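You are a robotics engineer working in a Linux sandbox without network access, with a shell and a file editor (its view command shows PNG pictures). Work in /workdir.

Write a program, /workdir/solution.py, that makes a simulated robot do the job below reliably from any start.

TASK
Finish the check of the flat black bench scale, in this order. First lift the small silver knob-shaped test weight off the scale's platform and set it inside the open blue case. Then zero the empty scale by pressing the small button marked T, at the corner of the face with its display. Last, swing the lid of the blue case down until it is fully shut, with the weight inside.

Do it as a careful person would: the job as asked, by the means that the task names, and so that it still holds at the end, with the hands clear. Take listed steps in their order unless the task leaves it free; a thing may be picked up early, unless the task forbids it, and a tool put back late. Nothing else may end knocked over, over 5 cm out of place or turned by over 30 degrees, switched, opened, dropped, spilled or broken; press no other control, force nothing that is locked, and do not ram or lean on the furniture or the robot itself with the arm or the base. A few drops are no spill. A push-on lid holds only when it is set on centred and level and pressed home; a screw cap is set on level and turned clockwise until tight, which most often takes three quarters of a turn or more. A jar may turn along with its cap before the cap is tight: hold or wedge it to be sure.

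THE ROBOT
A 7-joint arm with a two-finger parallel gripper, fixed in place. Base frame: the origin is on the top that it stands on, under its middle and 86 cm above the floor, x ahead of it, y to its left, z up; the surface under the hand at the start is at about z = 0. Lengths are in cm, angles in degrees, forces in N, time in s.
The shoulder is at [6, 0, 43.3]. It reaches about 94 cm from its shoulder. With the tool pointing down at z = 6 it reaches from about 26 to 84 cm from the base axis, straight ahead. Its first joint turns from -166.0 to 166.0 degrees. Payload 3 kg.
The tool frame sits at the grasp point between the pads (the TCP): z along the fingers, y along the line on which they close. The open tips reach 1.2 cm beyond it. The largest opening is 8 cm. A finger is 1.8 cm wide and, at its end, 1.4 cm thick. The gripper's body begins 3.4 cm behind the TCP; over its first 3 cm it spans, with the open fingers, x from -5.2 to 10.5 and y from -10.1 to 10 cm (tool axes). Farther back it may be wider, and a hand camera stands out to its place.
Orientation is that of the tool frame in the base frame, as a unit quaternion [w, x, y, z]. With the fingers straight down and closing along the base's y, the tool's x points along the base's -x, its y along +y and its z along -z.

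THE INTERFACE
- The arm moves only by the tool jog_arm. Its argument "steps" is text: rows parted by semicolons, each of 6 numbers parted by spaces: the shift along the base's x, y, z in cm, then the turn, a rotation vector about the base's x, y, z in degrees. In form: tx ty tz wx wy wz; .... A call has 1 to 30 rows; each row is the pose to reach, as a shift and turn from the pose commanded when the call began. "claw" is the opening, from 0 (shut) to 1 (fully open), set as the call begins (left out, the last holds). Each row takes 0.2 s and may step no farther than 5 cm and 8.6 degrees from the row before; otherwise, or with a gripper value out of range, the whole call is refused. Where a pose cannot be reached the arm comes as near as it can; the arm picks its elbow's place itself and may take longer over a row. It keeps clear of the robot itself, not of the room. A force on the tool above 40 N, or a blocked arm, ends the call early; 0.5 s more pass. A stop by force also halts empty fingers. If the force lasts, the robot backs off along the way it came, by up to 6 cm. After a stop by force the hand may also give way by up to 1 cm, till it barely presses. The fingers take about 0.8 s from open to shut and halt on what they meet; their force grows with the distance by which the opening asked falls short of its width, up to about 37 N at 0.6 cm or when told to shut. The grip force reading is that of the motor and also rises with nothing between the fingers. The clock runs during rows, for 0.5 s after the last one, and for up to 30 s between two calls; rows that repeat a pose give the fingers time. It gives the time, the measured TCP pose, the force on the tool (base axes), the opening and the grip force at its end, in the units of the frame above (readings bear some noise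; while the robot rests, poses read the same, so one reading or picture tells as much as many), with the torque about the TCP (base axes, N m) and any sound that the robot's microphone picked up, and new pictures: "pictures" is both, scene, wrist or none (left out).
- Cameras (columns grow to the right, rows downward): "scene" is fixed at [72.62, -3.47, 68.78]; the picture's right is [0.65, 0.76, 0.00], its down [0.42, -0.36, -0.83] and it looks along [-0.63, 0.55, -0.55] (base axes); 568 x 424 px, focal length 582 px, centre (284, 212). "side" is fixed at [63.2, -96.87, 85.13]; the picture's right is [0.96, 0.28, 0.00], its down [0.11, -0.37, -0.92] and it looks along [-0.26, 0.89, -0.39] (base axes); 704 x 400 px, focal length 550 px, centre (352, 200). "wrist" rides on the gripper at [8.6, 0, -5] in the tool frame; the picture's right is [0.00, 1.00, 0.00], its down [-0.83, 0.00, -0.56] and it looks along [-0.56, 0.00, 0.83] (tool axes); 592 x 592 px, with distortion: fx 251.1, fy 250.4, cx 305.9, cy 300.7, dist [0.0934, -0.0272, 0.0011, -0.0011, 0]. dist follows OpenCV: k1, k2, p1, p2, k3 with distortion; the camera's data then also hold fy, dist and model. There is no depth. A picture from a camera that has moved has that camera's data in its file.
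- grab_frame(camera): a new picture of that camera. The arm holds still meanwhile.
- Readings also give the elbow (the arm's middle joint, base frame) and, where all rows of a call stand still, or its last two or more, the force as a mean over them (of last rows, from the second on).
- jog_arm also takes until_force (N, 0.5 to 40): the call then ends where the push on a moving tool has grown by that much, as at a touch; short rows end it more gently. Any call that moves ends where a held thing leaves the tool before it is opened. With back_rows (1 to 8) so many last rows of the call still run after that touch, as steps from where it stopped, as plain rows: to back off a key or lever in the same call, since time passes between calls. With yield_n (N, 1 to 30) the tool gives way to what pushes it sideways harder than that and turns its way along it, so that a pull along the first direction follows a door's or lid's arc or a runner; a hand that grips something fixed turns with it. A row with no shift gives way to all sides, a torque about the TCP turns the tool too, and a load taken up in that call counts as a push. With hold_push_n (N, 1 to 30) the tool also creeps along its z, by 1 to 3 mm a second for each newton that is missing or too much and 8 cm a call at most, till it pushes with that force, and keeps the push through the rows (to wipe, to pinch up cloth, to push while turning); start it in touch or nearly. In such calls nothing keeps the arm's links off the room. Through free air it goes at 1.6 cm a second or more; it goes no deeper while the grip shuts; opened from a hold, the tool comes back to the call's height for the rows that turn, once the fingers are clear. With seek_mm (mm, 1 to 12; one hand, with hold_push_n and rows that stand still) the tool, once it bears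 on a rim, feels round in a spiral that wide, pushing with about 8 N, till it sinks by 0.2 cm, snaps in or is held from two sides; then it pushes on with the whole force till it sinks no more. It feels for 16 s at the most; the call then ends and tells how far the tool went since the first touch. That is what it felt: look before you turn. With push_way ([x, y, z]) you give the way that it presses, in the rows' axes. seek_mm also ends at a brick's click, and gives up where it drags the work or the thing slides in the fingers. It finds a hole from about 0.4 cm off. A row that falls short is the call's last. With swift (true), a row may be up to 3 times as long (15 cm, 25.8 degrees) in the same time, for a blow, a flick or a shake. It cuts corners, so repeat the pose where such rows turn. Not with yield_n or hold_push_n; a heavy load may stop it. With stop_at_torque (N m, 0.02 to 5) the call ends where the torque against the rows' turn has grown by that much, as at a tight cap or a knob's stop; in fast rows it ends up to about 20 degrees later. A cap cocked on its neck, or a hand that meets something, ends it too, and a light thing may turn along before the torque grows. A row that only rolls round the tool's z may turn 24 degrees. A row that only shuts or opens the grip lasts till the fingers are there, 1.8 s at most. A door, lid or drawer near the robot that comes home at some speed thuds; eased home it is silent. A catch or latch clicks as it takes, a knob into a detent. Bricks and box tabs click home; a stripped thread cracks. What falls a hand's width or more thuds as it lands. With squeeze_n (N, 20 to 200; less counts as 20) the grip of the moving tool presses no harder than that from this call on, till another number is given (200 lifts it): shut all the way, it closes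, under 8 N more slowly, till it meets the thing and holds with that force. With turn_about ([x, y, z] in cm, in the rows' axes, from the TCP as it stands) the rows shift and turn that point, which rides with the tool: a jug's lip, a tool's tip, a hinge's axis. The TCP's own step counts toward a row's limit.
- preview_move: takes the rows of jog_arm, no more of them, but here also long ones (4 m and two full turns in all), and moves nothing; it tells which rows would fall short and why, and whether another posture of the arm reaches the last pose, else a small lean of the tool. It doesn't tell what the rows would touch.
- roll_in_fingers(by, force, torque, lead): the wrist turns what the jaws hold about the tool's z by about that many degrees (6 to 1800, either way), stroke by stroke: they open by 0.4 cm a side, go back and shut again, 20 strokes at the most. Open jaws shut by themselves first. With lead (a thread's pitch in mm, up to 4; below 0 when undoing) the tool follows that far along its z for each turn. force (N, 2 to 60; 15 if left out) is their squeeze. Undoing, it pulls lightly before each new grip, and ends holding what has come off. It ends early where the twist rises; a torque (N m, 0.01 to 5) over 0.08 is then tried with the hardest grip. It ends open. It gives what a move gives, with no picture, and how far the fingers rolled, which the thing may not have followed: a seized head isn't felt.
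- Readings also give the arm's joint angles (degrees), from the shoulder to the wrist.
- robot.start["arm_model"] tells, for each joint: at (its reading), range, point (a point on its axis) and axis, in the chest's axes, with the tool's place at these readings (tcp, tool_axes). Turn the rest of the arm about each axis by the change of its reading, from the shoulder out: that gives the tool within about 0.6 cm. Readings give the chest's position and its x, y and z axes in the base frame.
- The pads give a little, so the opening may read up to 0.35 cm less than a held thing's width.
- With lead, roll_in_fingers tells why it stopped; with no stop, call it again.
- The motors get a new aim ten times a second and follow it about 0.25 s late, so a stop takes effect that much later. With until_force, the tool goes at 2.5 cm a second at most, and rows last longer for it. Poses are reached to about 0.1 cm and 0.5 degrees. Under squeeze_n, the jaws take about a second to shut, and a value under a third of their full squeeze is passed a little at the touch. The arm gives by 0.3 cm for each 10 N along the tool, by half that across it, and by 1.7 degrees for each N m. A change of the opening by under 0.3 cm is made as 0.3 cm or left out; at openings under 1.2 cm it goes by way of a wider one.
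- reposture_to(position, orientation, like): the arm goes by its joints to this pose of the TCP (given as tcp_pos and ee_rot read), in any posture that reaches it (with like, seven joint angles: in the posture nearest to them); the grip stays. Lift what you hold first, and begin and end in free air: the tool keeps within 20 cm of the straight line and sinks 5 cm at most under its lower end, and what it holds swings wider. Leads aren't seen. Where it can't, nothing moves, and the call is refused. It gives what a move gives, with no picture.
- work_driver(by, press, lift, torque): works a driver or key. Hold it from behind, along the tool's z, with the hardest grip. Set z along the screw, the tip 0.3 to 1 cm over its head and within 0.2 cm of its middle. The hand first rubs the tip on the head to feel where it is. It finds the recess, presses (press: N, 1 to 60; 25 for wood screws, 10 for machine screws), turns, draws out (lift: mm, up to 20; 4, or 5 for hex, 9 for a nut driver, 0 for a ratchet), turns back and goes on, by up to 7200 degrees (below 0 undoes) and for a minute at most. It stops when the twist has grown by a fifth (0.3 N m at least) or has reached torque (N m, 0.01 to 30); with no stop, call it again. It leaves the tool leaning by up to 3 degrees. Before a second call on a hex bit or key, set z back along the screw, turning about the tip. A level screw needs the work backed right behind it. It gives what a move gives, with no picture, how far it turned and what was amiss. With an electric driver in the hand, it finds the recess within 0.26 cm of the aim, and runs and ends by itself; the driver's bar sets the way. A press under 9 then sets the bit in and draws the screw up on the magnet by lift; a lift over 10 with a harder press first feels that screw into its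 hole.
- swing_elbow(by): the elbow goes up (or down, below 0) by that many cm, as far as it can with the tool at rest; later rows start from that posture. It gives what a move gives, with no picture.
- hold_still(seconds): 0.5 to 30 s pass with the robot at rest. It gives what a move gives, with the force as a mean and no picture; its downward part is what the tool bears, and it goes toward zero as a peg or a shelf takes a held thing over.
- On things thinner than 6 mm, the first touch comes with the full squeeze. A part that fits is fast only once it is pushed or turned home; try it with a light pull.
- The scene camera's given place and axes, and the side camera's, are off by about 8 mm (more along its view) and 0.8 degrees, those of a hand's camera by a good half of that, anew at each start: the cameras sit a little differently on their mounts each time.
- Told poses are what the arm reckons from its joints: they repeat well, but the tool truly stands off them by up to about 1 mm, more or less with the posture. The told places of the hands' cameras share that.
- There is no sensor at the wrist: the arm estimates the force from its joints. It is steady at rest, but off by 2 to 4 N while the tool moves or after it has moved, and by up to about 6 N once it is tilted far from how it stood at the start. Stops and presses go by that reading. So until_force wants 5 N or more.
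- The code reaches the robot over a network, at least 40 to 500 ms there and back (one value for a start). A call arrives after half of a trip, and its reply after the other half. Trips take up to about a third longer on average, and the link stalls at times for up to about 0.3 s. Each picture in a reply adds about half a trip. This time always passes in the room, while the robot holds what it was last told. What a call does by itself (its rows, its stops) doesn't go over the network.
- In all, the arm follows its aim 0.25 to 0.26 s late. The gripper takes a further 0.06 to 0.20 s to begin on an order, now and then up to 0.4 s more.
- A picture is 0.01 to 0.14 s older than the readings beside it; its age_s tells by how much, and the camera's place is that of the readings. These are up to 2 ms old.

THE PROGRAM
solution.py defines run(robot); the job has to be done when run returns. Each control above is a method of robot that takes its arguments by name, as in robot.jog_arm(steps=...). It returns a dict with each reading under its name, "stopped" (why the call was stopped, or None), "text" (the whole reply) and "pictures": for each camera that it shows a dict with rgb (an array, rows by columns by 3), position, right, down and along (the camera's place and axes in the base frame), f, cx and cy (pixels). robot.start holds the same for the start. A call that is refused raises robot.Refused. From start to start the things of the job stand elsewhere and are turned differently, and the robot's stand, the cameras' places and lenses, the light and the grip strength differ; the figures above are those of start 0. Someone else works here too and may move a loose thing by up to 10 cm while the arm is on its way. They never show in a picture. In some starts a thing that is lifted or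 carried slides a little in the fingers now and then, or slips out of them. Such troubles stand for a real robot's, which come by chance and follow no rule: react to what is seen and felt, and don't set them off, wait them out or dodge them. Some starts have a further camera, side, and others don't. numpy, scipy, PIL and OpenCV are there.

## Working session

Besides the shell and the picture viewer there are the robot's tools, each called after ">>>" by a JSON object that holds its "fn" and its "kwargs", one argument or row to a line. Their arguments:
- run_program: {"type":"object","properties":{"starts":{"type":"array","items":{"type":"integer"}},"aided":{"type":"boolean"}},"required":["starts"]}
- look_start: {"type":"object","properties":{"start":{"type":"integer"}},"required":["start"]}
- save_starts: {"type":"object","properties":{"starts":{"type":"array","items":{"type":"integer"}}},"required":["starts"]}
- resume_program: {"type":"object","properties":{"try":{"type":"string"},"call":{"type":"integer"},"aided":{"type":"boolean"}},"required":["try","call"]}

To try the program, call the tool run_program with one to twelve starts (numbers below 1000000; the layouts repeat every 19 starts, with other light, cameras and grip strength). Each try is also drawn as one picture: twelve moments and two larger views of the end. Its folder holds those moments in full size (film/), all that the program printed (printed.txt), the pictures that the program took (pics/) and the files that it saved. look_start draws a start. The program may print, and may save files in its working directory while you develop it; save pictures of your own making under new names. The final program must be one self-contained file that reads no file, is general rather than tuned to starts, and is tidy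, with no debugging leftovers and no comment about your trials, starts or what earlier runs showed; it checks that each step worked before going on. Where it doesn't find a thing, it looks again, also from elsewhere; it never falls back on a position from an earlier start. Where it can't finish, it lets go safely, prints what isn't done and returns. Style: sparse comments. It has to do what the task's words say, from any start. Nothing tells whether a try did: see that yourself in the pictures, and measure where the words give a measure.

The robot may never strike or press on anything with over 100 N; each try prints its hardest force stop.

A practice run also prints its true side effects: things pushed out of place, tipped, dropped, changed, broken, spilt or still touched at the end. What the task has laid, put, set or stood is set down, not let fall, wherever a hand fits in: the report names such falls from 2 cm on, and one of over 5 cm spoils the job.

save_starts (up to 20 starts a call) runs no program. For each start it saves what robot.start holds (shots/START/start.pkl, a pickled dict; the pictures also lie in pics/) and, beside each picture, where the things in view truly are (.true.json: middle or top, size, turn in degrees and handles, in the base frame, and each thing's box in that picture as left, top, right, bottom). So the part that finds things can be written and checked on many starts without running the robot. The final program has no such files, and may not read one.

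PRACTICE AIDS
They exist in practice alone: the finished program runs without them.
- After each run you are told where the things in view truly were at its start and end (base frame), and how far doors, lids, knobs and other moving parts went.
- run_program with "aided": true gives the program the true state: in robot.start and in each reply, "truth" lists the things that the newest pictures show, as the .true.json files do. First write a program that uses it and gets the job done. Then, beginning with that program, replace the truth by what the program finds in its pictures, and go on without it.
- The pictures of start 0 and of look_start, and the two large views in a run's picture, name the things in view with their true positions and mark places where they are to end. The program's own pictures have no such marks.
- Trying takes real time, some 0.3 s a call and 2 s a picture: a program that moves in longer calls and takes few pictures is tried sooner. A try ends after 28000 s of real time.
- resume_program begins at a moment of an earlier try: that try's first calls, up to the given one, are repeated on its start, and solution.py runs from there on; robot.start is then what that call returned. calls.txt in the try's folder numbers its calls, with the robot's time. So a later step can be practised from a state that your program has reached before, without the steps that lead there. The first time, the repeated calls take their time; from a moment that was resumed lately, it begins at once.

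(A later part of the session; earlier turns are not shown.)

```bash
cd /workdir && ls && cat build.sh && cat src/a_base.py src/b_arm.py src/c_view.py
```

```text
build.sh
dev.py
exp_head.py
kin0.py
lib.py
mont.py
pics
runs
shots
solution.py
src
start0
summ.py
t_plan.py
t_shape.py
t_start.py
t_wall.py
tile.py
v
#!/bin/bash
cd /workdir; cat src/[a-y]_*.py > lib.py
"""Stow the test weight in the blue case, zero the scale, then shut the case.

Lengths are in cm and angles in degrees. A tool pose is [x, y, z, yaw, roll, pitch]: the
fingers point down, the yaw turns them about the vertical, roll and pitch lean them about
the tool's own x and y.
"""
import itertools

import cv2
import numpy as np
from scipy import ndimage, sparse
from scipy.optimize import least_squares, minimize
from scipy.sparse.csgraph import dijkstra
from scipy.spatial.transform import Rotation

UP = np.array([0.0, 0.0, 1.0])
TIP = 1.2

# Shapes in each thing's own frame. A section is (height, half length, half width, corner radius).
SCALE_TOP = 1.8
SCALE_HALF = np.array([8.5, 11.0])
SCALE_SECTIONS = [(0.3, 8.3, 10.7, 2.0), (1.7, 8.5, 10.97, 2.0)]
DISPLAY_MIDDLE, DISPLAY_HALF = np.array([0.0, -8.8]), np.array([3.07, 1.25])
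LOGO_MIDDLE, LOGO_HALF = np.array([0.0, 9.2]), np.array([2.2, 0.45])
BUTTON = np.array([5.5, -8.6, 2.1])
WEIGHT_HEIGHT, WEIGHT_RADIUS, WEIGHT_RIM, WEIGHT_TOP_RADIUS = 2.7, 1.5, 0.85, 0.8
CASE_FLOOR, CASE_RIM = 0.4, 4.3
CASE_INSIDE = np.array([9.1, 5.5])
CASE_SECTIONS = [(0.0, 9.3, 5.8, 1.8), (1.0, 9.9, 6.35, 2.3), (CASE_RIM, 10.45, 6.87, 2.45)]
HINGE = np.array([0.0, 7.1, 4.5])
LID_SECTIONS = [(0.0, 10.45, 6.8, 2.35), (2.0, 10.28, 6.6, 2.1), (2.65, 9.75, 6.1, 2.0), (3.0, 9.25, 5.6, 1.8)]
LID_OPEN, LID_TIPS = 105.0, 52.0

GRIP_HEIGHT = 2.6
PICK_OPENING, RELEASE = 6.0, 3.6
CARRY_CLEARANCE = 1.4
CLEAR_HEIGHT, SURVEY_HEIGHT = 24.0, 27.0
HOOK_GAP, HOOK_DEPTH = 0.55, 0.5
HIT = 25.0


def debug(*a):
    pass


class Unfinished(Exception):
    """A step that could not be done."""


def turn(axis, degrees):
    return Rotation.from_rotvec(np.multiply.outer(np.radians(degrees), axis)).as_matrix()


def wrap(degrees):
    return (degrees + 180.0) % 360.0 - 180.0


def heading(vector):
    return np.degrees(np.arctan2(vector[..., 1], vector[..., 0]))


def to_world(place, points):
    return np.asarray(points) @ turn(UP, place[2]).T + [place[0], place[1], 0.0]


def to_local(place, points):
    return (np.asarray(points) - [place[0], place[1], 0.0]) @ turn(UP, place[2])


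def swing(points, angle):
    """Turns points of the shut lid about the hinge, in the case's frame."""
    return (np.asarray(points) - HINGE) @ turn([-1.0, 0.0, 0.0], angle).T + HINGE


def hull_points(sections):
    arc = np.radians(np.linspace(0, 90, 6))
    return np.array([[sx * (a - r + r * np.cos(t)), sy * (b - r + r * np.sin(t)), z]
                     for z, a, b, r in sections for sx in (1, -1) for sy in (1, -1) for t in arc])


def box_distance(points, half, radius=0.0):
    q = np.abs(points) - np.asarray(half) + radius
    return np.linalg.norm(np.maximum(q, 0), axis=-1) + np.minimum(q.max(axis=-1), 0) - radius


def prism_distance(flat, z, low, high):
    tall = np.maximum(low - z, z - high)
    return np.hypot(np.maximum(flat, 0), np.maximum(tall, 0)) + np.minimum(np.maximum(flat, tall), 0)


SCALE_HULL = hull_points(SCALE_SECTIONS)
CASE_HULL = hull_points(CASE_SECTIONS)
LID_HULL = hull_points(LID_SECTIONS) + [0.0, 0.0, HINGE[2]]


# The arm as spheres (x, y, z, radius), in the frames of links 2 to 6 and of the tool.
LINK_SPHERES = {
    1: [(0, 0, 3, 6), (0, 0, 8, 5.5), (0, -12, 0, 6), (0, -17, 0, 6)],
    2: [(0, 0, -6, 6), (0, 0, -10, 6), (8.25, 6, 0, 5.5), (8.25, 2, 0, 5.5)],
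    3: [(0, 0, 2, 5.5), (0, 0, 6, 5.5), (-8.25, 9.5, 0, 6), (-8.25, 6, 0, 5.5)],
    4: [(0, 3, 0, 5.4), (0, 5.6, 0, 5.3), (0, 8.2, 0, 5.1), (0, 0, -22, 6), (0, 5.2, -18, 5),
        (0, 8, -13, 4), (0, 9, -7, 4)],
    5: [(0, 0, 0.8, 5.2), (8.8, 3.5, 0, 4.8), (8.8, 0, 0, 4.8), (8.8, -3, 0, 4.7), (4.4, 0, 0, 5)],
}
CAMERA_SPHERES = [(8.9, y, -6.0, 1.5) for y in (-0.5, 0.5)] + [(7, 0, -7, 0.8), (5, 0, -7.7, 0.8)]
BODY_SPHERES = (
    [(0, y, -5.4, 2.1) for y in np.linspace(-8, 8, 9)]
    + [(0, y, -8.2, 2.9 - abs(y) / 15) for y in np.linspace(-7.5, 7.5, 7)]
    + [(x, y, z, 1.0) for x in (-1.1, 1.1) for y in (-9.1, 9.1) for z in (-4.4, -9.5)]
    + [(-4.3, y, z, 1.0) for y in (-0.7, 0.7) for z in (-4.5, -6.7)]
    + [(0, 0, -13.5, 4.6), (0, 7.5, -11, 1.8)] + [(x, -7, -12.4, 2.1) for x in (-1.3, 1.3)])
FINGER_SPHERES = [(-0.3, 0.7, 0.55, 0.65), (0.3, 0.7, 0.55, 0.65), (0, 0.75, -0.3, 0.92),
                  (0, 0.95, -1.2, 1.0), (0, 1.3, -2.1, 1.1), (0, 1.5, -3, 1.2)]
# The robot's own plate, and its posts as (x, y, radius, top).
STAND_MIDDLE, STAND_HALF, STAND_TOP = np.array([-2.4, 4.2]), np.array([17.0, 17.3]), 10.0
POSTS = [(6.0, 0.0, 8.5, 50.0), (-15.5, 17.0, 3.5, 150.0)]


def hand_spheres(opening, camera=True):
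    fingers = [(x, side * (y + opening / 2), z, r) for x, y, z, r in FINGER_SPHERES for side in (1, -1)]
    return np.array(fingers + BODY_SPHERES + (CAMERA_SPHERES if camera else []))


def tool_axes(poses):
    poses = np.asarray(poses, float)
    lean = np.stack([poses[..., 4], poses[..., 5], 0 * poses[..., 5]], axis=-1)
    lean = Rotation.from_rotvec(lean.reshape(-1, 3), degrees=True).as_matrix()
    axes = turn(UP, poses[..., 3].ravel()) @ np.diag([-1.0, 1.0, -1.0]) @ lean
    return axes.reshape(poses.shape[:-1] + (3, 3))


def pose_of(position, axes, near_yaw):
    lean = Rotation.align_vectors(axes[:, 2], -UP)[0]
    upright = lean.inv().as_matrix() @ axes
    yaw = near_yaw + wrap(heading(-upright[:, 0]) - near_yaw)
    return np.array([*position, yaw, *(lean.as_rotvec(degrees=True) @ upright)[:2]])


def place_spheres(origins, axes, spheres):
    return origins[:, None] + (axes @ spheres[:, :3].T).transpose(0, 2, 1)


def between(poses, shift=1.5, angle=5.0):
    """The poses along straight legs through the given ones, at most so far apart."""
    out = [np.asarray(poses[0], float)]
    for goal in poses[1:]:
        step = goal - out[-1]
        count = int(max(np.linalg.norm(step[:3]) / shift, np.linalg.norm(step[3:]) / angle)) + 1
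        out += list(np.linspace(out[-1], goal, count + 1)[1:])
    return np.array(out)


class Arm:
    """Kinematics, for many postures at once."""

    def __init__(self, start):
        model = start["arm_model"]
        chest, origin = np.array(start["chest axes"]), np.array(start["chest position"])
        self.points = np.array(model["point"]) @ chest + origin
        axes = np.array(model["axis"]) @ chest
        self.axes = a = axes / np.linalg.norm(axes, axis=1, keepdims=True)
        self.at, self.limits = np.array(model["at"]), np.array(model["range"])
        tool = np.array(model["tool_axes"]) @ chest
        self.origins = np.vstack([self.points[:6], np.array(model["tcp"]) @ chest + origin])
        self.bases = []
        for z, y in [(a[0], a[1]), (a[1], -a[2]), (a[2], a[3]), (-a[3], a[4]), (a[4], a[5]),
                     (-a[5], -a[6]), (tool[2] / np.linalg.norm(tool[2]), tool[1])]:
            x = np.cross(y, z) / np.linalg.norm(np.cross(y, z))
            self.bases.append(np.column_stack([x, np.cross(z, x), z]))

    def forward(self, q):
        """Each link's origin and axes (the last is the tool), and the Jacobian."""
        q = np.atleast_2d(q)
        rot, shift = np.tile(np.eye(3), (len(q), 1, 1)), np.zeros((len(q), 3))
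        frames, screws = [], []
        for i, (point, axis) in enumerate(zip(self.points, self.axes)):
            pivot = rot @ point + shift
            screws.append((pivot, rot @ axis))
            rot = rot @ turn(axis, q[:, i] - self.at[i])
            shift = pivot - rot @ point
            frames.append((rot @ self.origins[i] + shift, rot @ self.bases[i]))
        columns = [np.hstack([np.cross(a, frames[6][0] - p) / 40.0, a]) for p, a in screws]
        return frames, np.stack(columns, axis=-1)

    def solve(self, poses, seed=None, rounds=9):
        """Joint angles for the poses, elbow up or near the seed, and their room to the limits."""
        poses = np.atleast_2d(poses)
        q = np.tile([0.0, 10.0, 0.0, 135.0, 0.0, 35.0, 0.0] if seed is None else seed, (len(poses), 1))
        if seed is None:
            q[:, 0] = self.bearing(poses)
            q[:, 6] = q[:, 0] - poses[:, 3]
        target = tool_axes(poses)
        for _ in range(rounds):
            frames, jacobian = self.forward(q)
            twist = Rotation.from_matrix(target @ frames[6][1].transpose(0, 2, 1)).as_rotvec()
            error = np.hstack([(poses[:, :3] - frames[6][0]) / 40.0, twist])
            gram = jacobian @ jacobian.transpose(0, 2, 1) + 1e-4 * np.eye(6)
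            step = np.degrees(jacobian.transpose(0, 2, 1) @ np.linalg.solve(gram, error[..., None]))[..., 0]
            q += step / np.maximum(np.abs(step).max(axis=1, keepdims=True) / 20.0, 1.0)
        room = np.minimum(q - self.limits[:, 0], self.limits[:, 1] - q).min(axis=1)
        return q, np.where(np.linalg.norm(error, axis=1) < 0.02, room, -99.0)

    def bearing(self, points):
        return heading(np.asarray(points)[..., :2] - self.points[0, :2])

    def spheres(self, q, opening, camera=True):
        """Centres and radii, fingers first."""
        frames, _ = self.forward(q)
        parts = [(6, hand_spheres(opening, camera))] + [(i, np.array(s, float)) for i, s in LINK_SPHERES.items()]
        centres = [place_spheres(*frames[i], s) for i, s in parts]
        return np.concatenate(centres, axis=1), np.concatenate([s[:, 3] for _, s in parts])


def sample(image, pixels, outside=np.nan):
    flat = np.nan_to_num(pixels.reshape(-1, 2), nan=-9.0)
    values = ndimage.map_coordinates(image, [flat[:, 1], flat[:, 0]], order=1, cval=outside)
    return values.reshape(pixels.shape[:-1])


class View:
    """One picture. `error` is its camera's mounting error, shared by that camera's pictures."""

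    def __init__(self, name, picture, error, centres, radii):
        self.name, self.error = name, error
        self.told_origin = np.array(picture["position"], float)
        self.told_axes = np.array([picture[key] for key in ("right", "down", "along")], float)
        self.focal = np.array([picture["f"], picture.get("fy", picture["f"])])
        self.centre = np.array([picture["cx"], picture["cy"]]) - 0.5
        self.dist = np.array(picture.get("dist", np.zeros(5)), float)
        self.rgb = rgb = cv2.GaussianBlur(picture["rgb"].astype(np.float32), (0, 0), 0.6)
        self.grey = rgb.mean(axis=2)
        self.tint = cv2.GaussianBlur(rgb[..., 2] - rgb[..., 0], (0, 0), 0.6)
        self.blue = (self.tint > 0.27 * (rgb[..., 2] + rgb[..., 0]) + 4) & (rgb[..., 2] > 1.25 * rgb[..., 1])
        self.free = self.uncovered(centres, radii)

    def uncovered(self, centres, radii):
        """Where the robot does not hide the room."""
        rows, columns = self.grey.shape
        rays = self.rays(np.stack(np.meshgrid(np.arange(2, columns, 4), np.arange(2, rows, 4)), axis=-1))
        offsets = centres - self.origin
        along = rays @ offsets.T
        margin = 0.55 if self.name == "wrist" else 1.8
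        hidden = ((along > 0) & ((offsets ** 2).sum(axis=1) - along ** 2 < (radii + margin) ** 2)).any(axis=-1)
        return cv2.resize(1 - hidden.astype(np.float32), (columns, rows), interpolation=cv2.INTER_NEAREST)

    @property
    def origin(self):
        return self.told_origin + self.error[:3] @ self.told_axes

    @property
    def axes(self):
        return cv2.Rodrigues(np.radians(self.error[3:]))[0] @ self.told_axes

    def rays(self, pixels):
        flat = ((pixels - self.centre) / self.focal).reshape(-1, 1, 2)
        flat = cv2.undistortPoints(flat, np.eye(3), self.dist).reshape(np.shape(pixels))
        rays = np.concatenate([flat, np.ones_like(flat[..., :1])], axis=-1) @ self.axes
        return rays / np.linalg.norm(rays, axis=-1, keepdims=True)

    def on_level(self, pixels, z):
        rays = self.rays(pixels)
        return self.origin + rays * (z - self.origin[2]) / np.minimum(rays[..., 2:], -0.02)

    def project(self, points):
        local = (points - self.origin) @ self.axes.T
        x, y = np.moveaxis(local[..., :2] / np.maximum(local[..., 2:], 1e-3), -1, 0)
        k1, k2, p1, p2, k3 = self.dist
        r2 = x * x + y * y
        gain = np.where(r2 < 3.2, 1 + r2 * (k1 + r2 * (k2 + r2 * k3)), np.nan)
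        bent = [x * gain + 2 * p1 * x * y + p2 * (r2 + 2 * x * x), y * gain + p1 * (r2 + 2 * y * y) + 2 * p2 * x * y]
        return np.stack(bent, axis=-1) * self.focal + self.centre

    def read(self, image, points):
        """The image's values at points in the room; NaN where they are not in sight."""
        pixels = self.project(points)
        return np.where(sample(self.free, pixels, 0.0) > 0.99, sample(image, pixels), np.nan)

    def flatten(self, points, towards):
        """Perspective coordinates for a camera at this place that is aimed at `towards`."""
        z = (towards - self.origin) / np.linalg.norm(towards - self.origin)
        x = np.cross(z, self.axes[1]) / np.linalg.norm(np.cross(z, self.axes[1]))
        local = (points - self.origin) @ np.array([x, np.cross(z, x), z]).T
        return (local[..., :2] / np.maximum(local[..., 2:], 0.1)).astype(np.float32)

    def outline(self, hull, spacing=0.7):
        """Points on a convex body's silhouette, and the way it runs at each."""
        ring = hull[cv2.convexHull(self.flatten(hull, hull.mean(axis=0)), returnPoints=False)[:, 0]]
        sides = np.roll(ring, -1, axis=0) - ring
        lengths = np.linalg.norm(sides, axis=1)
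        ends = np.cumsum(lengths)
        along = np.arange(spacing / 2, ends[-1], spacing)
        i = np.searchsorted(ends, along)
        ways = sides[i] / lengths[i, None]
        return ring[i] + ways * (along - ends[i] + lengths[i])[:, None], ways

    def covered(self, hull, points, margin=0.012):
        """Which points overlap a convex body in the picture."""
        middle = hull.mean(axis=0)
        ring = cv2.convexHull(self.flatten(hull, middle))
        return np.array([cv2.pointPolygonTest(ring, (float(x), float(y)), True) > -margin
                         for x, y in self.flatten(points, middle)], bool)

    def edges(self, image, points, ways, reach, least):
        """Seeks the steepest outward fall of the image across an outline.

        Gives the outward normals, the pixels found, which were in sight and which had an edge.
        """
        pixels = self.project(points)
        tangents = self.project(points + 0.05 * ways) - pixels
        tangents /= np.linalg.norm(tangents, axis=1, keepdims=True)
        normals = np.column_stack([tangents[:, 1], -tangents[:, 0]])
        steps = np.arange(-reach - 1.5, reach + 1.6, 0.5)
        lines = pixels[:, None] + normals[:, None] * steps[:, None]
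        profile = sum(sample(image, lines + k * tangents[:, None]) for k in (-1, 0, 1)) / 3
        in_sight = np.isfinite(profile).all(axis=1) & (sample(self.free, lines, 0.0) > 0.99).all(axis=1)
        fall = np.nan_to_num(profile[:, :-4] - profile[:, 4:])
        best = fall[:, 1:-1].argmax(axis=1) + 1
        before, peak, after = (fall[np.arange(len(fall)), best + k] for k in (-1, 0, 1))
        fine = 0.5 * (before - after) / np.minimum(before - 2 * peak + after, -1e-6)
        found = pixels + normals * (steps[best + 2] + 0.5 * np.clip(fine, -1, 1))[:, None]
        return normals, found, in_sight, in_sight & (peak > least) & (peak >= np.maximum(before, after))
```

```bash
cd /workdir && cat src/d_find.py
```

```text
def level_grid(middle, half, step, z):
    xs, ys = (np.arange(m - half, m + half + step / 2, step) for m in middle[:2])
    x, y = np.meshgrid(xs, ys)
    return np.stack([x, y, np.full_like(x, z)], axis=-1)


def case_hulls(case):
    return to_world(case, CASE_HULL), to_world(case, swing(LID_HULL, case[3]))


def search_scale(views):
    """Rough [x, y, yaw] of a dark slab with a lit display on a lighter top."""
    step = 0.6
    grid = level_grid([20.0, 0.0], 85.0, step, SCALE_TOP)
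    patch = level_grid([0.0, 0.0], 28 * step, step, 0.0)
    levels = [np.log(view.read(view.grey, grid) + 10) for view in views]
    layers = [np.dstack([np.isfinite(v), np.nan_to_num(v), np.nan_to_num(v) ** 2]).astype(np.float32) for v in levels]
    best_score, best = 0.0, None
    for yaw in np.arange(-180.0, 180.0, 6.0):
        local = to_local([0.0, 0.0, yaw], patch)[..., :2]
        rim = box_distance(local, SCALE_HALF, 2.0)
        display = box_distance(local - DISPLAY_MIDDLE, DISPLAY_HALF)
        zones = [(rim < -0.6) & (display > 0.8), (rim > 0.6) & (rim < 2.6), display < 0]
        total, weight = 0.0, 0.5
        for layer in layers:
            face, around, lit = (cv2.filter2D(layer, -1, zone.astype(np.float32) / zone.sum(),
                                              borderType=cv2.BORDER_CONSTANT) for zone in zones)
            dark, light, glow = (z[..., 1] / np.maximum(z[..., 0], 0.01) for z in (face, around, lit))
            spread = np.sqrt(np.maximum(face[..., 2] / np.maximum(face[..., 0], 0.01) - dark ** 2, 0))
            seen = face[..., 0] * around[..., 0] * lit[..., 0]
            total += seen * (np.minimum(light - dark, 1.6 * (glow - dark)) + 0.3 * (glow - dark) - spread)
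            weight += seen
        score = total / weight
        at = np.unravel_index(score.argmax(), score.shape)
        if score[at] > best_score:
            best_score, best = score[at], np.array([*grid[at][:2], yaw])
    return best if best_score > 0.25 else None


def blue_overlap(views, case):
    """How well the case's silhouette covers the blue in the pictures, from 0 to 1."""
    hulls, both, either = case_hulls(case), 0.0, 1.0
    for view in views:
        drawn = np.zeros(view.blue.shape, np.uint8)[::2, ::2].copy()
        for hull in hulls:
            pixels = view.project(hull)
            pixels = pixels[np.isfinite(pixels).all(axis=1)]
            if len(pixels) > 2:
                cv2.fillConvexPoly(drawn, cv2.convexHull(np.int32(pixels * 8)), 1, shift=4)
        drawn, blue = (drawn > 0) & (view.free[::2, ::2] > 0), view.blue[::2, ::2] & (view.free[::2, ::2] > 0)
        area = (np.linalg.norm(view.origin - hulls[0].mean(axis=0)) / view.focal[0]) ** 2 * 4
        both += area * np.count_nonzero(drawn & blue)
        either += area * np.count_nonzero(drawn | blue)
    return both / either


def search_case(views, angle):
    """Rough [x, y, yaw, lid angle] of the blue case."""
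    grid = np.concatenate([level_grid([20.0, 0.0], 85.0, 2.0, z).reshape(-1, 3) for z in (2.0, 6.0, 10.0)])
    votes = np.array([view.read(view.blue.astype(np.float32), grid) for view in views])
    votes = np.nansum(votes > 0.5, axis=0) - np.nansum(votes < 0.5, axis=0)
    if votes.max() < 1:
        return None
    middle = np.median(grid[votes == votes.max()], axis=0)
    body = np.vstack(case_hulls([0.0, 0.0, 0.0, angle])).mean(axis=0)

    def polish(guess, size, rounds):
        simplex = guess + np.vstack([np.zeros(3), np.diag([size, size, 4 * size])])
        result = minimize(lambda p: -blue_overlap(views, [*p, angle]), guess, method="Nelder-Mead",
                          options={"initial_simplex": simplex, "maxfev": rounds})
        return result.fun, result.x

    tries = [polish(np.array([*(middle - turn(UP, yaw) @ body)[:2], yaw]), 3.0, 30) for yaw in range(0, 360, 30)]
    tries = [polish(guess, 1.5, 60) for _, guess in sorted(tries, key=lambda t: t[0])[:3]]
    cost, guess = min(tries, key=lambda t: t[0])
    return np.array([*guess, angle]) if cost < -0.45 else None


def scale_outlines(view, scale, case):
    corners = [(*(DISPLAY_MIDDLE + DISPLAY_HALF * s), SCALE_TOP) for s in itertools.product((1, -1), repeat=2)]
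    for hull, image, spacing in ((SCALE_HULL, -view.grey, 1.0), (np.array(corners), view.grey, 0.5)):
        points, ways = view.outline(to_world(scale, hull), spacing)
        keep = points[:, 2] > 1.0
        for other in case_hulls(case) if case is not None else ():
            keep &= ~view.covered(other, points)
        yield "scale", image, points[keep], ways[keep], 6.0


def case_outlines(view, case):
    base, lid = case_hulls(case)
    for part, hull, other in (("base", base, lid), ("lid", lid, base)):
        points, ways = view.outline(hull, 1.0)
        local = to_local(case, points)
        local = swing(local, -case[3]) if part == "lid" else local
        keep = ~view.covered(other, points) & ~((np.abs(local[:, 0]) < 4) & (local[:, 1] < -5) & (local[:, 2] > 3))
        yield part, view.tint, points[keep], ways[keep], 4.0


def refine(views, scale, case, calibrate=(), reaches=(8, 4, 2.5)):
    """Fits the places, and the errors of the named cameras, to the edges in the pictures.

    Gives scale, case and, for each part, the share of its outline that matches and how much was in sight.
    """
    errors = {view.name: view.error for view in views if view.name in calibrate}
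    spread = [[0.5] * 3 + [0.45] * 3 if name == "wrist" else [0.8, 0.8, 1.5] + [0.8] * 3 for name in errors]
    spread = np.concatenate([[20.0, 20.0, 60.0, 20.0, 20.0, 60.0, 10.0]] + spread)
    x = np.concatenate([np.zeros(3) if scale is None else scale, np.zeros(4) if case is None else case, *errors.values()])
    prior = np.r_[x[:7], np.zeros(len(x) - 7)]

    def carry(part, x, points, back=False):
        place, angle = (x[:3], 0.0) if part == "scale" else (x[3:6], x[6] * (part == "lid"))
        return swing(to_local(place, points), -angle) if back else to_world(place, swing(points, angle))

    def misses(x):
        for i, error in enumerate(errors.values()):
            error[:] = x[7 + 6 * i:13 + 6 * i]
        return [np.nan_to_num(((view.project(carry(part, x, points)) - found) * normals).sum(axis=1))
                for view, part, points, normals, found, _ in matches]

    for reach in reaches:
        matches = []
        for view in views:
            outlines = [] if scale is None else list(scale_outlines(view, x[:3], None if case is None else x[3:7]))
            for part, image, points, ways, least in outlines + ([] if case is None else list(case_outlines(view, x[3:7]))):
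                normals, found, in_sight, good = view.edges(image, points, ways, reach, least)
                matches.append((view, part, carry(part, x, points[good], True), normals[good], found[good], in_sight.sum()))
        x = least_squares(lambda x: np.concatenate(misses(x) + [(x - prior) / spread]), x,
                          loss="cauchy", f_scale=reach / 3, x_scale=spread, max_nfev=8).x
    tally = {part: np.zeros(2) for part in ("scale", "base", "lid")}
    for miss, (_, part, *_, in_sight) in zip(misses(x), matches):
        tally[part] += np.count_nonzero(np.abs(miss) < 1.5), in_sight
    quality = {part: (near / max(count, 1), count) for part, (near, count) in tally.items()}
    return None if scale is None else x[:3], None if case is None else x[3:7], quality



def without(view, hulls, margin=4):
    """A picture that is 1 outside the bodies' silhouettes and NaN on them."""
    drawn = np.zeros(view.grey.shape, np.uint8)
    for hull in hulls:
        points, _ = view.outline(hull)
        pixels = view.project(points)
        pixels = pixels[np.isfinite(pixels).all(axis=1)]
        if len(pixels) > 2:
            cv2.fillConvexPoly(drawn, cv2.convexHull(np.int32(pixels)), 1)
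    return np.where(ndimage.maximum_filter(drawn, 2 * margin + 1), np.nan, 1.0)


def stand_hull():
    return hull_points([(z, *STAND_HALF, 0.5) for z in (5.0, STAND_TOP)]) + [*STAND_MIDDLE, 0.0]


def find_bench(views, things):
    """The bench's edges round the things, as (outward normal, offset, whether a wall may stand there)."""
    step, reach = 0.5, 60.0
    middles = np.array([hull.mean(axis=0) * [1, 1, 0] for hull in things])
    middle = (middles.min(axis=0) + middles.max(axis=0)) / 2
    grid = level_grid(middle, reach, step, -0.3)
    slopes = []
    for view in views:
        level = np.log(view.read(view.grey * without(view, [*things, stand_hull()]), grid) + 10)
        gy, gx = np.gradient(level, step)
        seen = np.isfinite(gx + gy)
        slopes.append(np.column_stack([grid[seen][:, :2] - middle[:2], gx[seen], gy[seen]]))
    x, y, gx, gy = np.vstack(slopes).T
    count = int(2 * reach / step)

    def side(angle):
        c, s = np.cos(np.radians(angle)), np.sin(np.radians(angle))
        out = x * c + y * s
        near = (np.abs(y * c - x * s) < 32) & (out > max(((middles - middle) @ [c, s, 0]).max() - 4.0, 4.0))
        fall = -(gx[near] * c + gy[near] * s) - np.abs(gy[near] * c - gx[near] * s)
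        bins = np.minimum((out[near] / step + 0.5).astype(int), count)
        score = np.bincount(bins, np.clip(fall, 0, 0.1), count + 1) / (np.bincount(bins, None, count + 1) + 60)
        score = ndimage.gaussian_filter1d(score, 0.8)
        score -= ndimage.median_filter(score, 21)
        first = np.flatnonzero((score >= 0.6 * score.max()) & (score == ndimage.maximum_filter1d(score, 5)))[0]
        return score.max(), first * step

    def best_of(angles):
        return max(angles, key=lambda a: sum(side(a + k)[0] for k in (0, 90, 180, 270)))

    angle = best_of(best_of(np.arange(0.0, 90.0, 2.0)) + np.arange(-1.5, 1.6, 0.5))
    edges = []
    for k in (0, 90, 180, 270):
        normal = turn(UP, angle + k)[:, 0]
        if normal @ middle > -0.7 * np.linalg.norm(middle):
            strength, offset = side(angle + k)
            offset = offset + middle @ normal if strength > 0.008 else (np.vstack(things) @ normal).max() + 5.0
            edges.append((normal, offset, all(view.origin @ normal < offset + 15 for view in views)))
    return edges


def smooth_mean(values, kernel):
    """The mean of the known values under a kernel, and the share that was known."""
    layers = np.dstack([np.nan_to_num(values), np.isfinite(values)]).astype(np.float32)
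    total, share = cv2.split(cv2.filter2D(layers, -1, kernel.astype(np.float32) / kernel.sum(),
                                          borderType=cv2.BORDER_CONSTANT))
    return total / np.maximum(share, 0.01), share


def weight_on_scale(views, scale):
    """The foot of a bright disc on the bare part of the platform."""
    step = 0.1
    grid = to_world(scale, level_grid([0.0, 0.0], 13.0, step, SCALE_TOP + WEIGHT_RIM))
    radius = np.linalg.norm(level_grid([0.0, 0.0], 2.4, step, 0.0), axis=-1)
    total, weight = 0.0, 0.15
    for view in views:
        stretch = (SCALE_TOP - view.origin[2]) / (SCALE_TOP + WEIGHT_RIM - view.origin[2])
        behind = to_local(scale, view.origin + (grid - view.origin) * stretch)[..., :2]
        marks = np.minimum.reduce([-box_distance(behind, SCALE_HALF, 2.0),
                                   box_distance(behind - DISPLAY_MIDDLE, DISPLAY_HALF),
                                   box_distance(behind - LOGO_MIDDLE, LOGO_HALF),
                                   box_distance(behind - BUTTON[:2], [0.5, 0.5])])
        level = np.where(marks > 0.35, np.log(view.read(view.grey, grid) + 10), np.nan)
        disc, on_disc = smooth_mean(level, radius < 1.4)
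        ring, on_ring = smooth_mean(level, (radius > 1.7) & (radius < 2.4))
        trust = np.clip(2 * on_disc - 0.4, 0, 1) * np.clip(3 * on_ring, 0, 1)
        total, weight = total + trust * (disc - ring), weight + trust
    score = total / weight
    at = np.unravel_index(score.argmax(), score.shape)
    debug('weight on scale', score[at])
    return np.array([*grid[at][:2], SCALE_TOP]) if score[at] > 0.25 else None


def circle(middle, radius, count=40):
    t = np.linspace(0, 2 * np.pi, count, endpoint=False)
    return middle + radius * np.column_stack([np.cos(t), np.sin(t), 0 * t])


def fit_weight(views, foot):
    """Fits the rims of the standing weight's head and top. Gives its foot and the share that matches."""
    foot = np.array(foot, float)
    for reach in (0.6, 0.3, 0.15):
        rows, misses, count = [], [], 1
        for view in views:
            head = circle(foot + WEIGHT_RIM * UP, WEIGHT_RADIUS)
            top = circle(foot + WEIGHT_HEIGHT * UP, WEIGHT_TOP_RADIUS)
            stem = np.vstack([top, circle(foot + 1.1 * UP, 0.6)])
            size = view.focal[0] / np.linalg.norm(view.origin - foot)
            for rim in (head, top):
                points, ways = view.outline(rim, 0.2)
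                keep = ~view.covered(stem, points) if rim is head else ~view.covered(head, points)
                points, ways = points[keep], ways[keep]
                normals, found, in_sight, good = view.edges(view.grey, points, ways, max(reach * size, 1.5), 4.0)
                pixels = view.project(points)
                slope = [((view.project(points + 0.1 * axis) - pixels) * normals).sum(axis=1) / 0.1 for axis in np.eye(3)[:2]]
                rows.append(np.column_stack(slope)[good])
                misses.append(((found - pixels) * normals).sum(axis=1)[good])
                count += in_sight.sum()
        rows, misses = np.vstack(rows), np.concatenate(misses)
        if len(rows) < 8:
            return foot, 0.0
        fit = least_squares(lambda d: np.r_[rows @ d - misses, d], np.zeros(2), loss="cauchy", f_scale=1.0)
        foot[:2] += fit.x
    return foot, np.count_nonzero(np.abs(fit.fun[:-2]) < 1.5) / count
```

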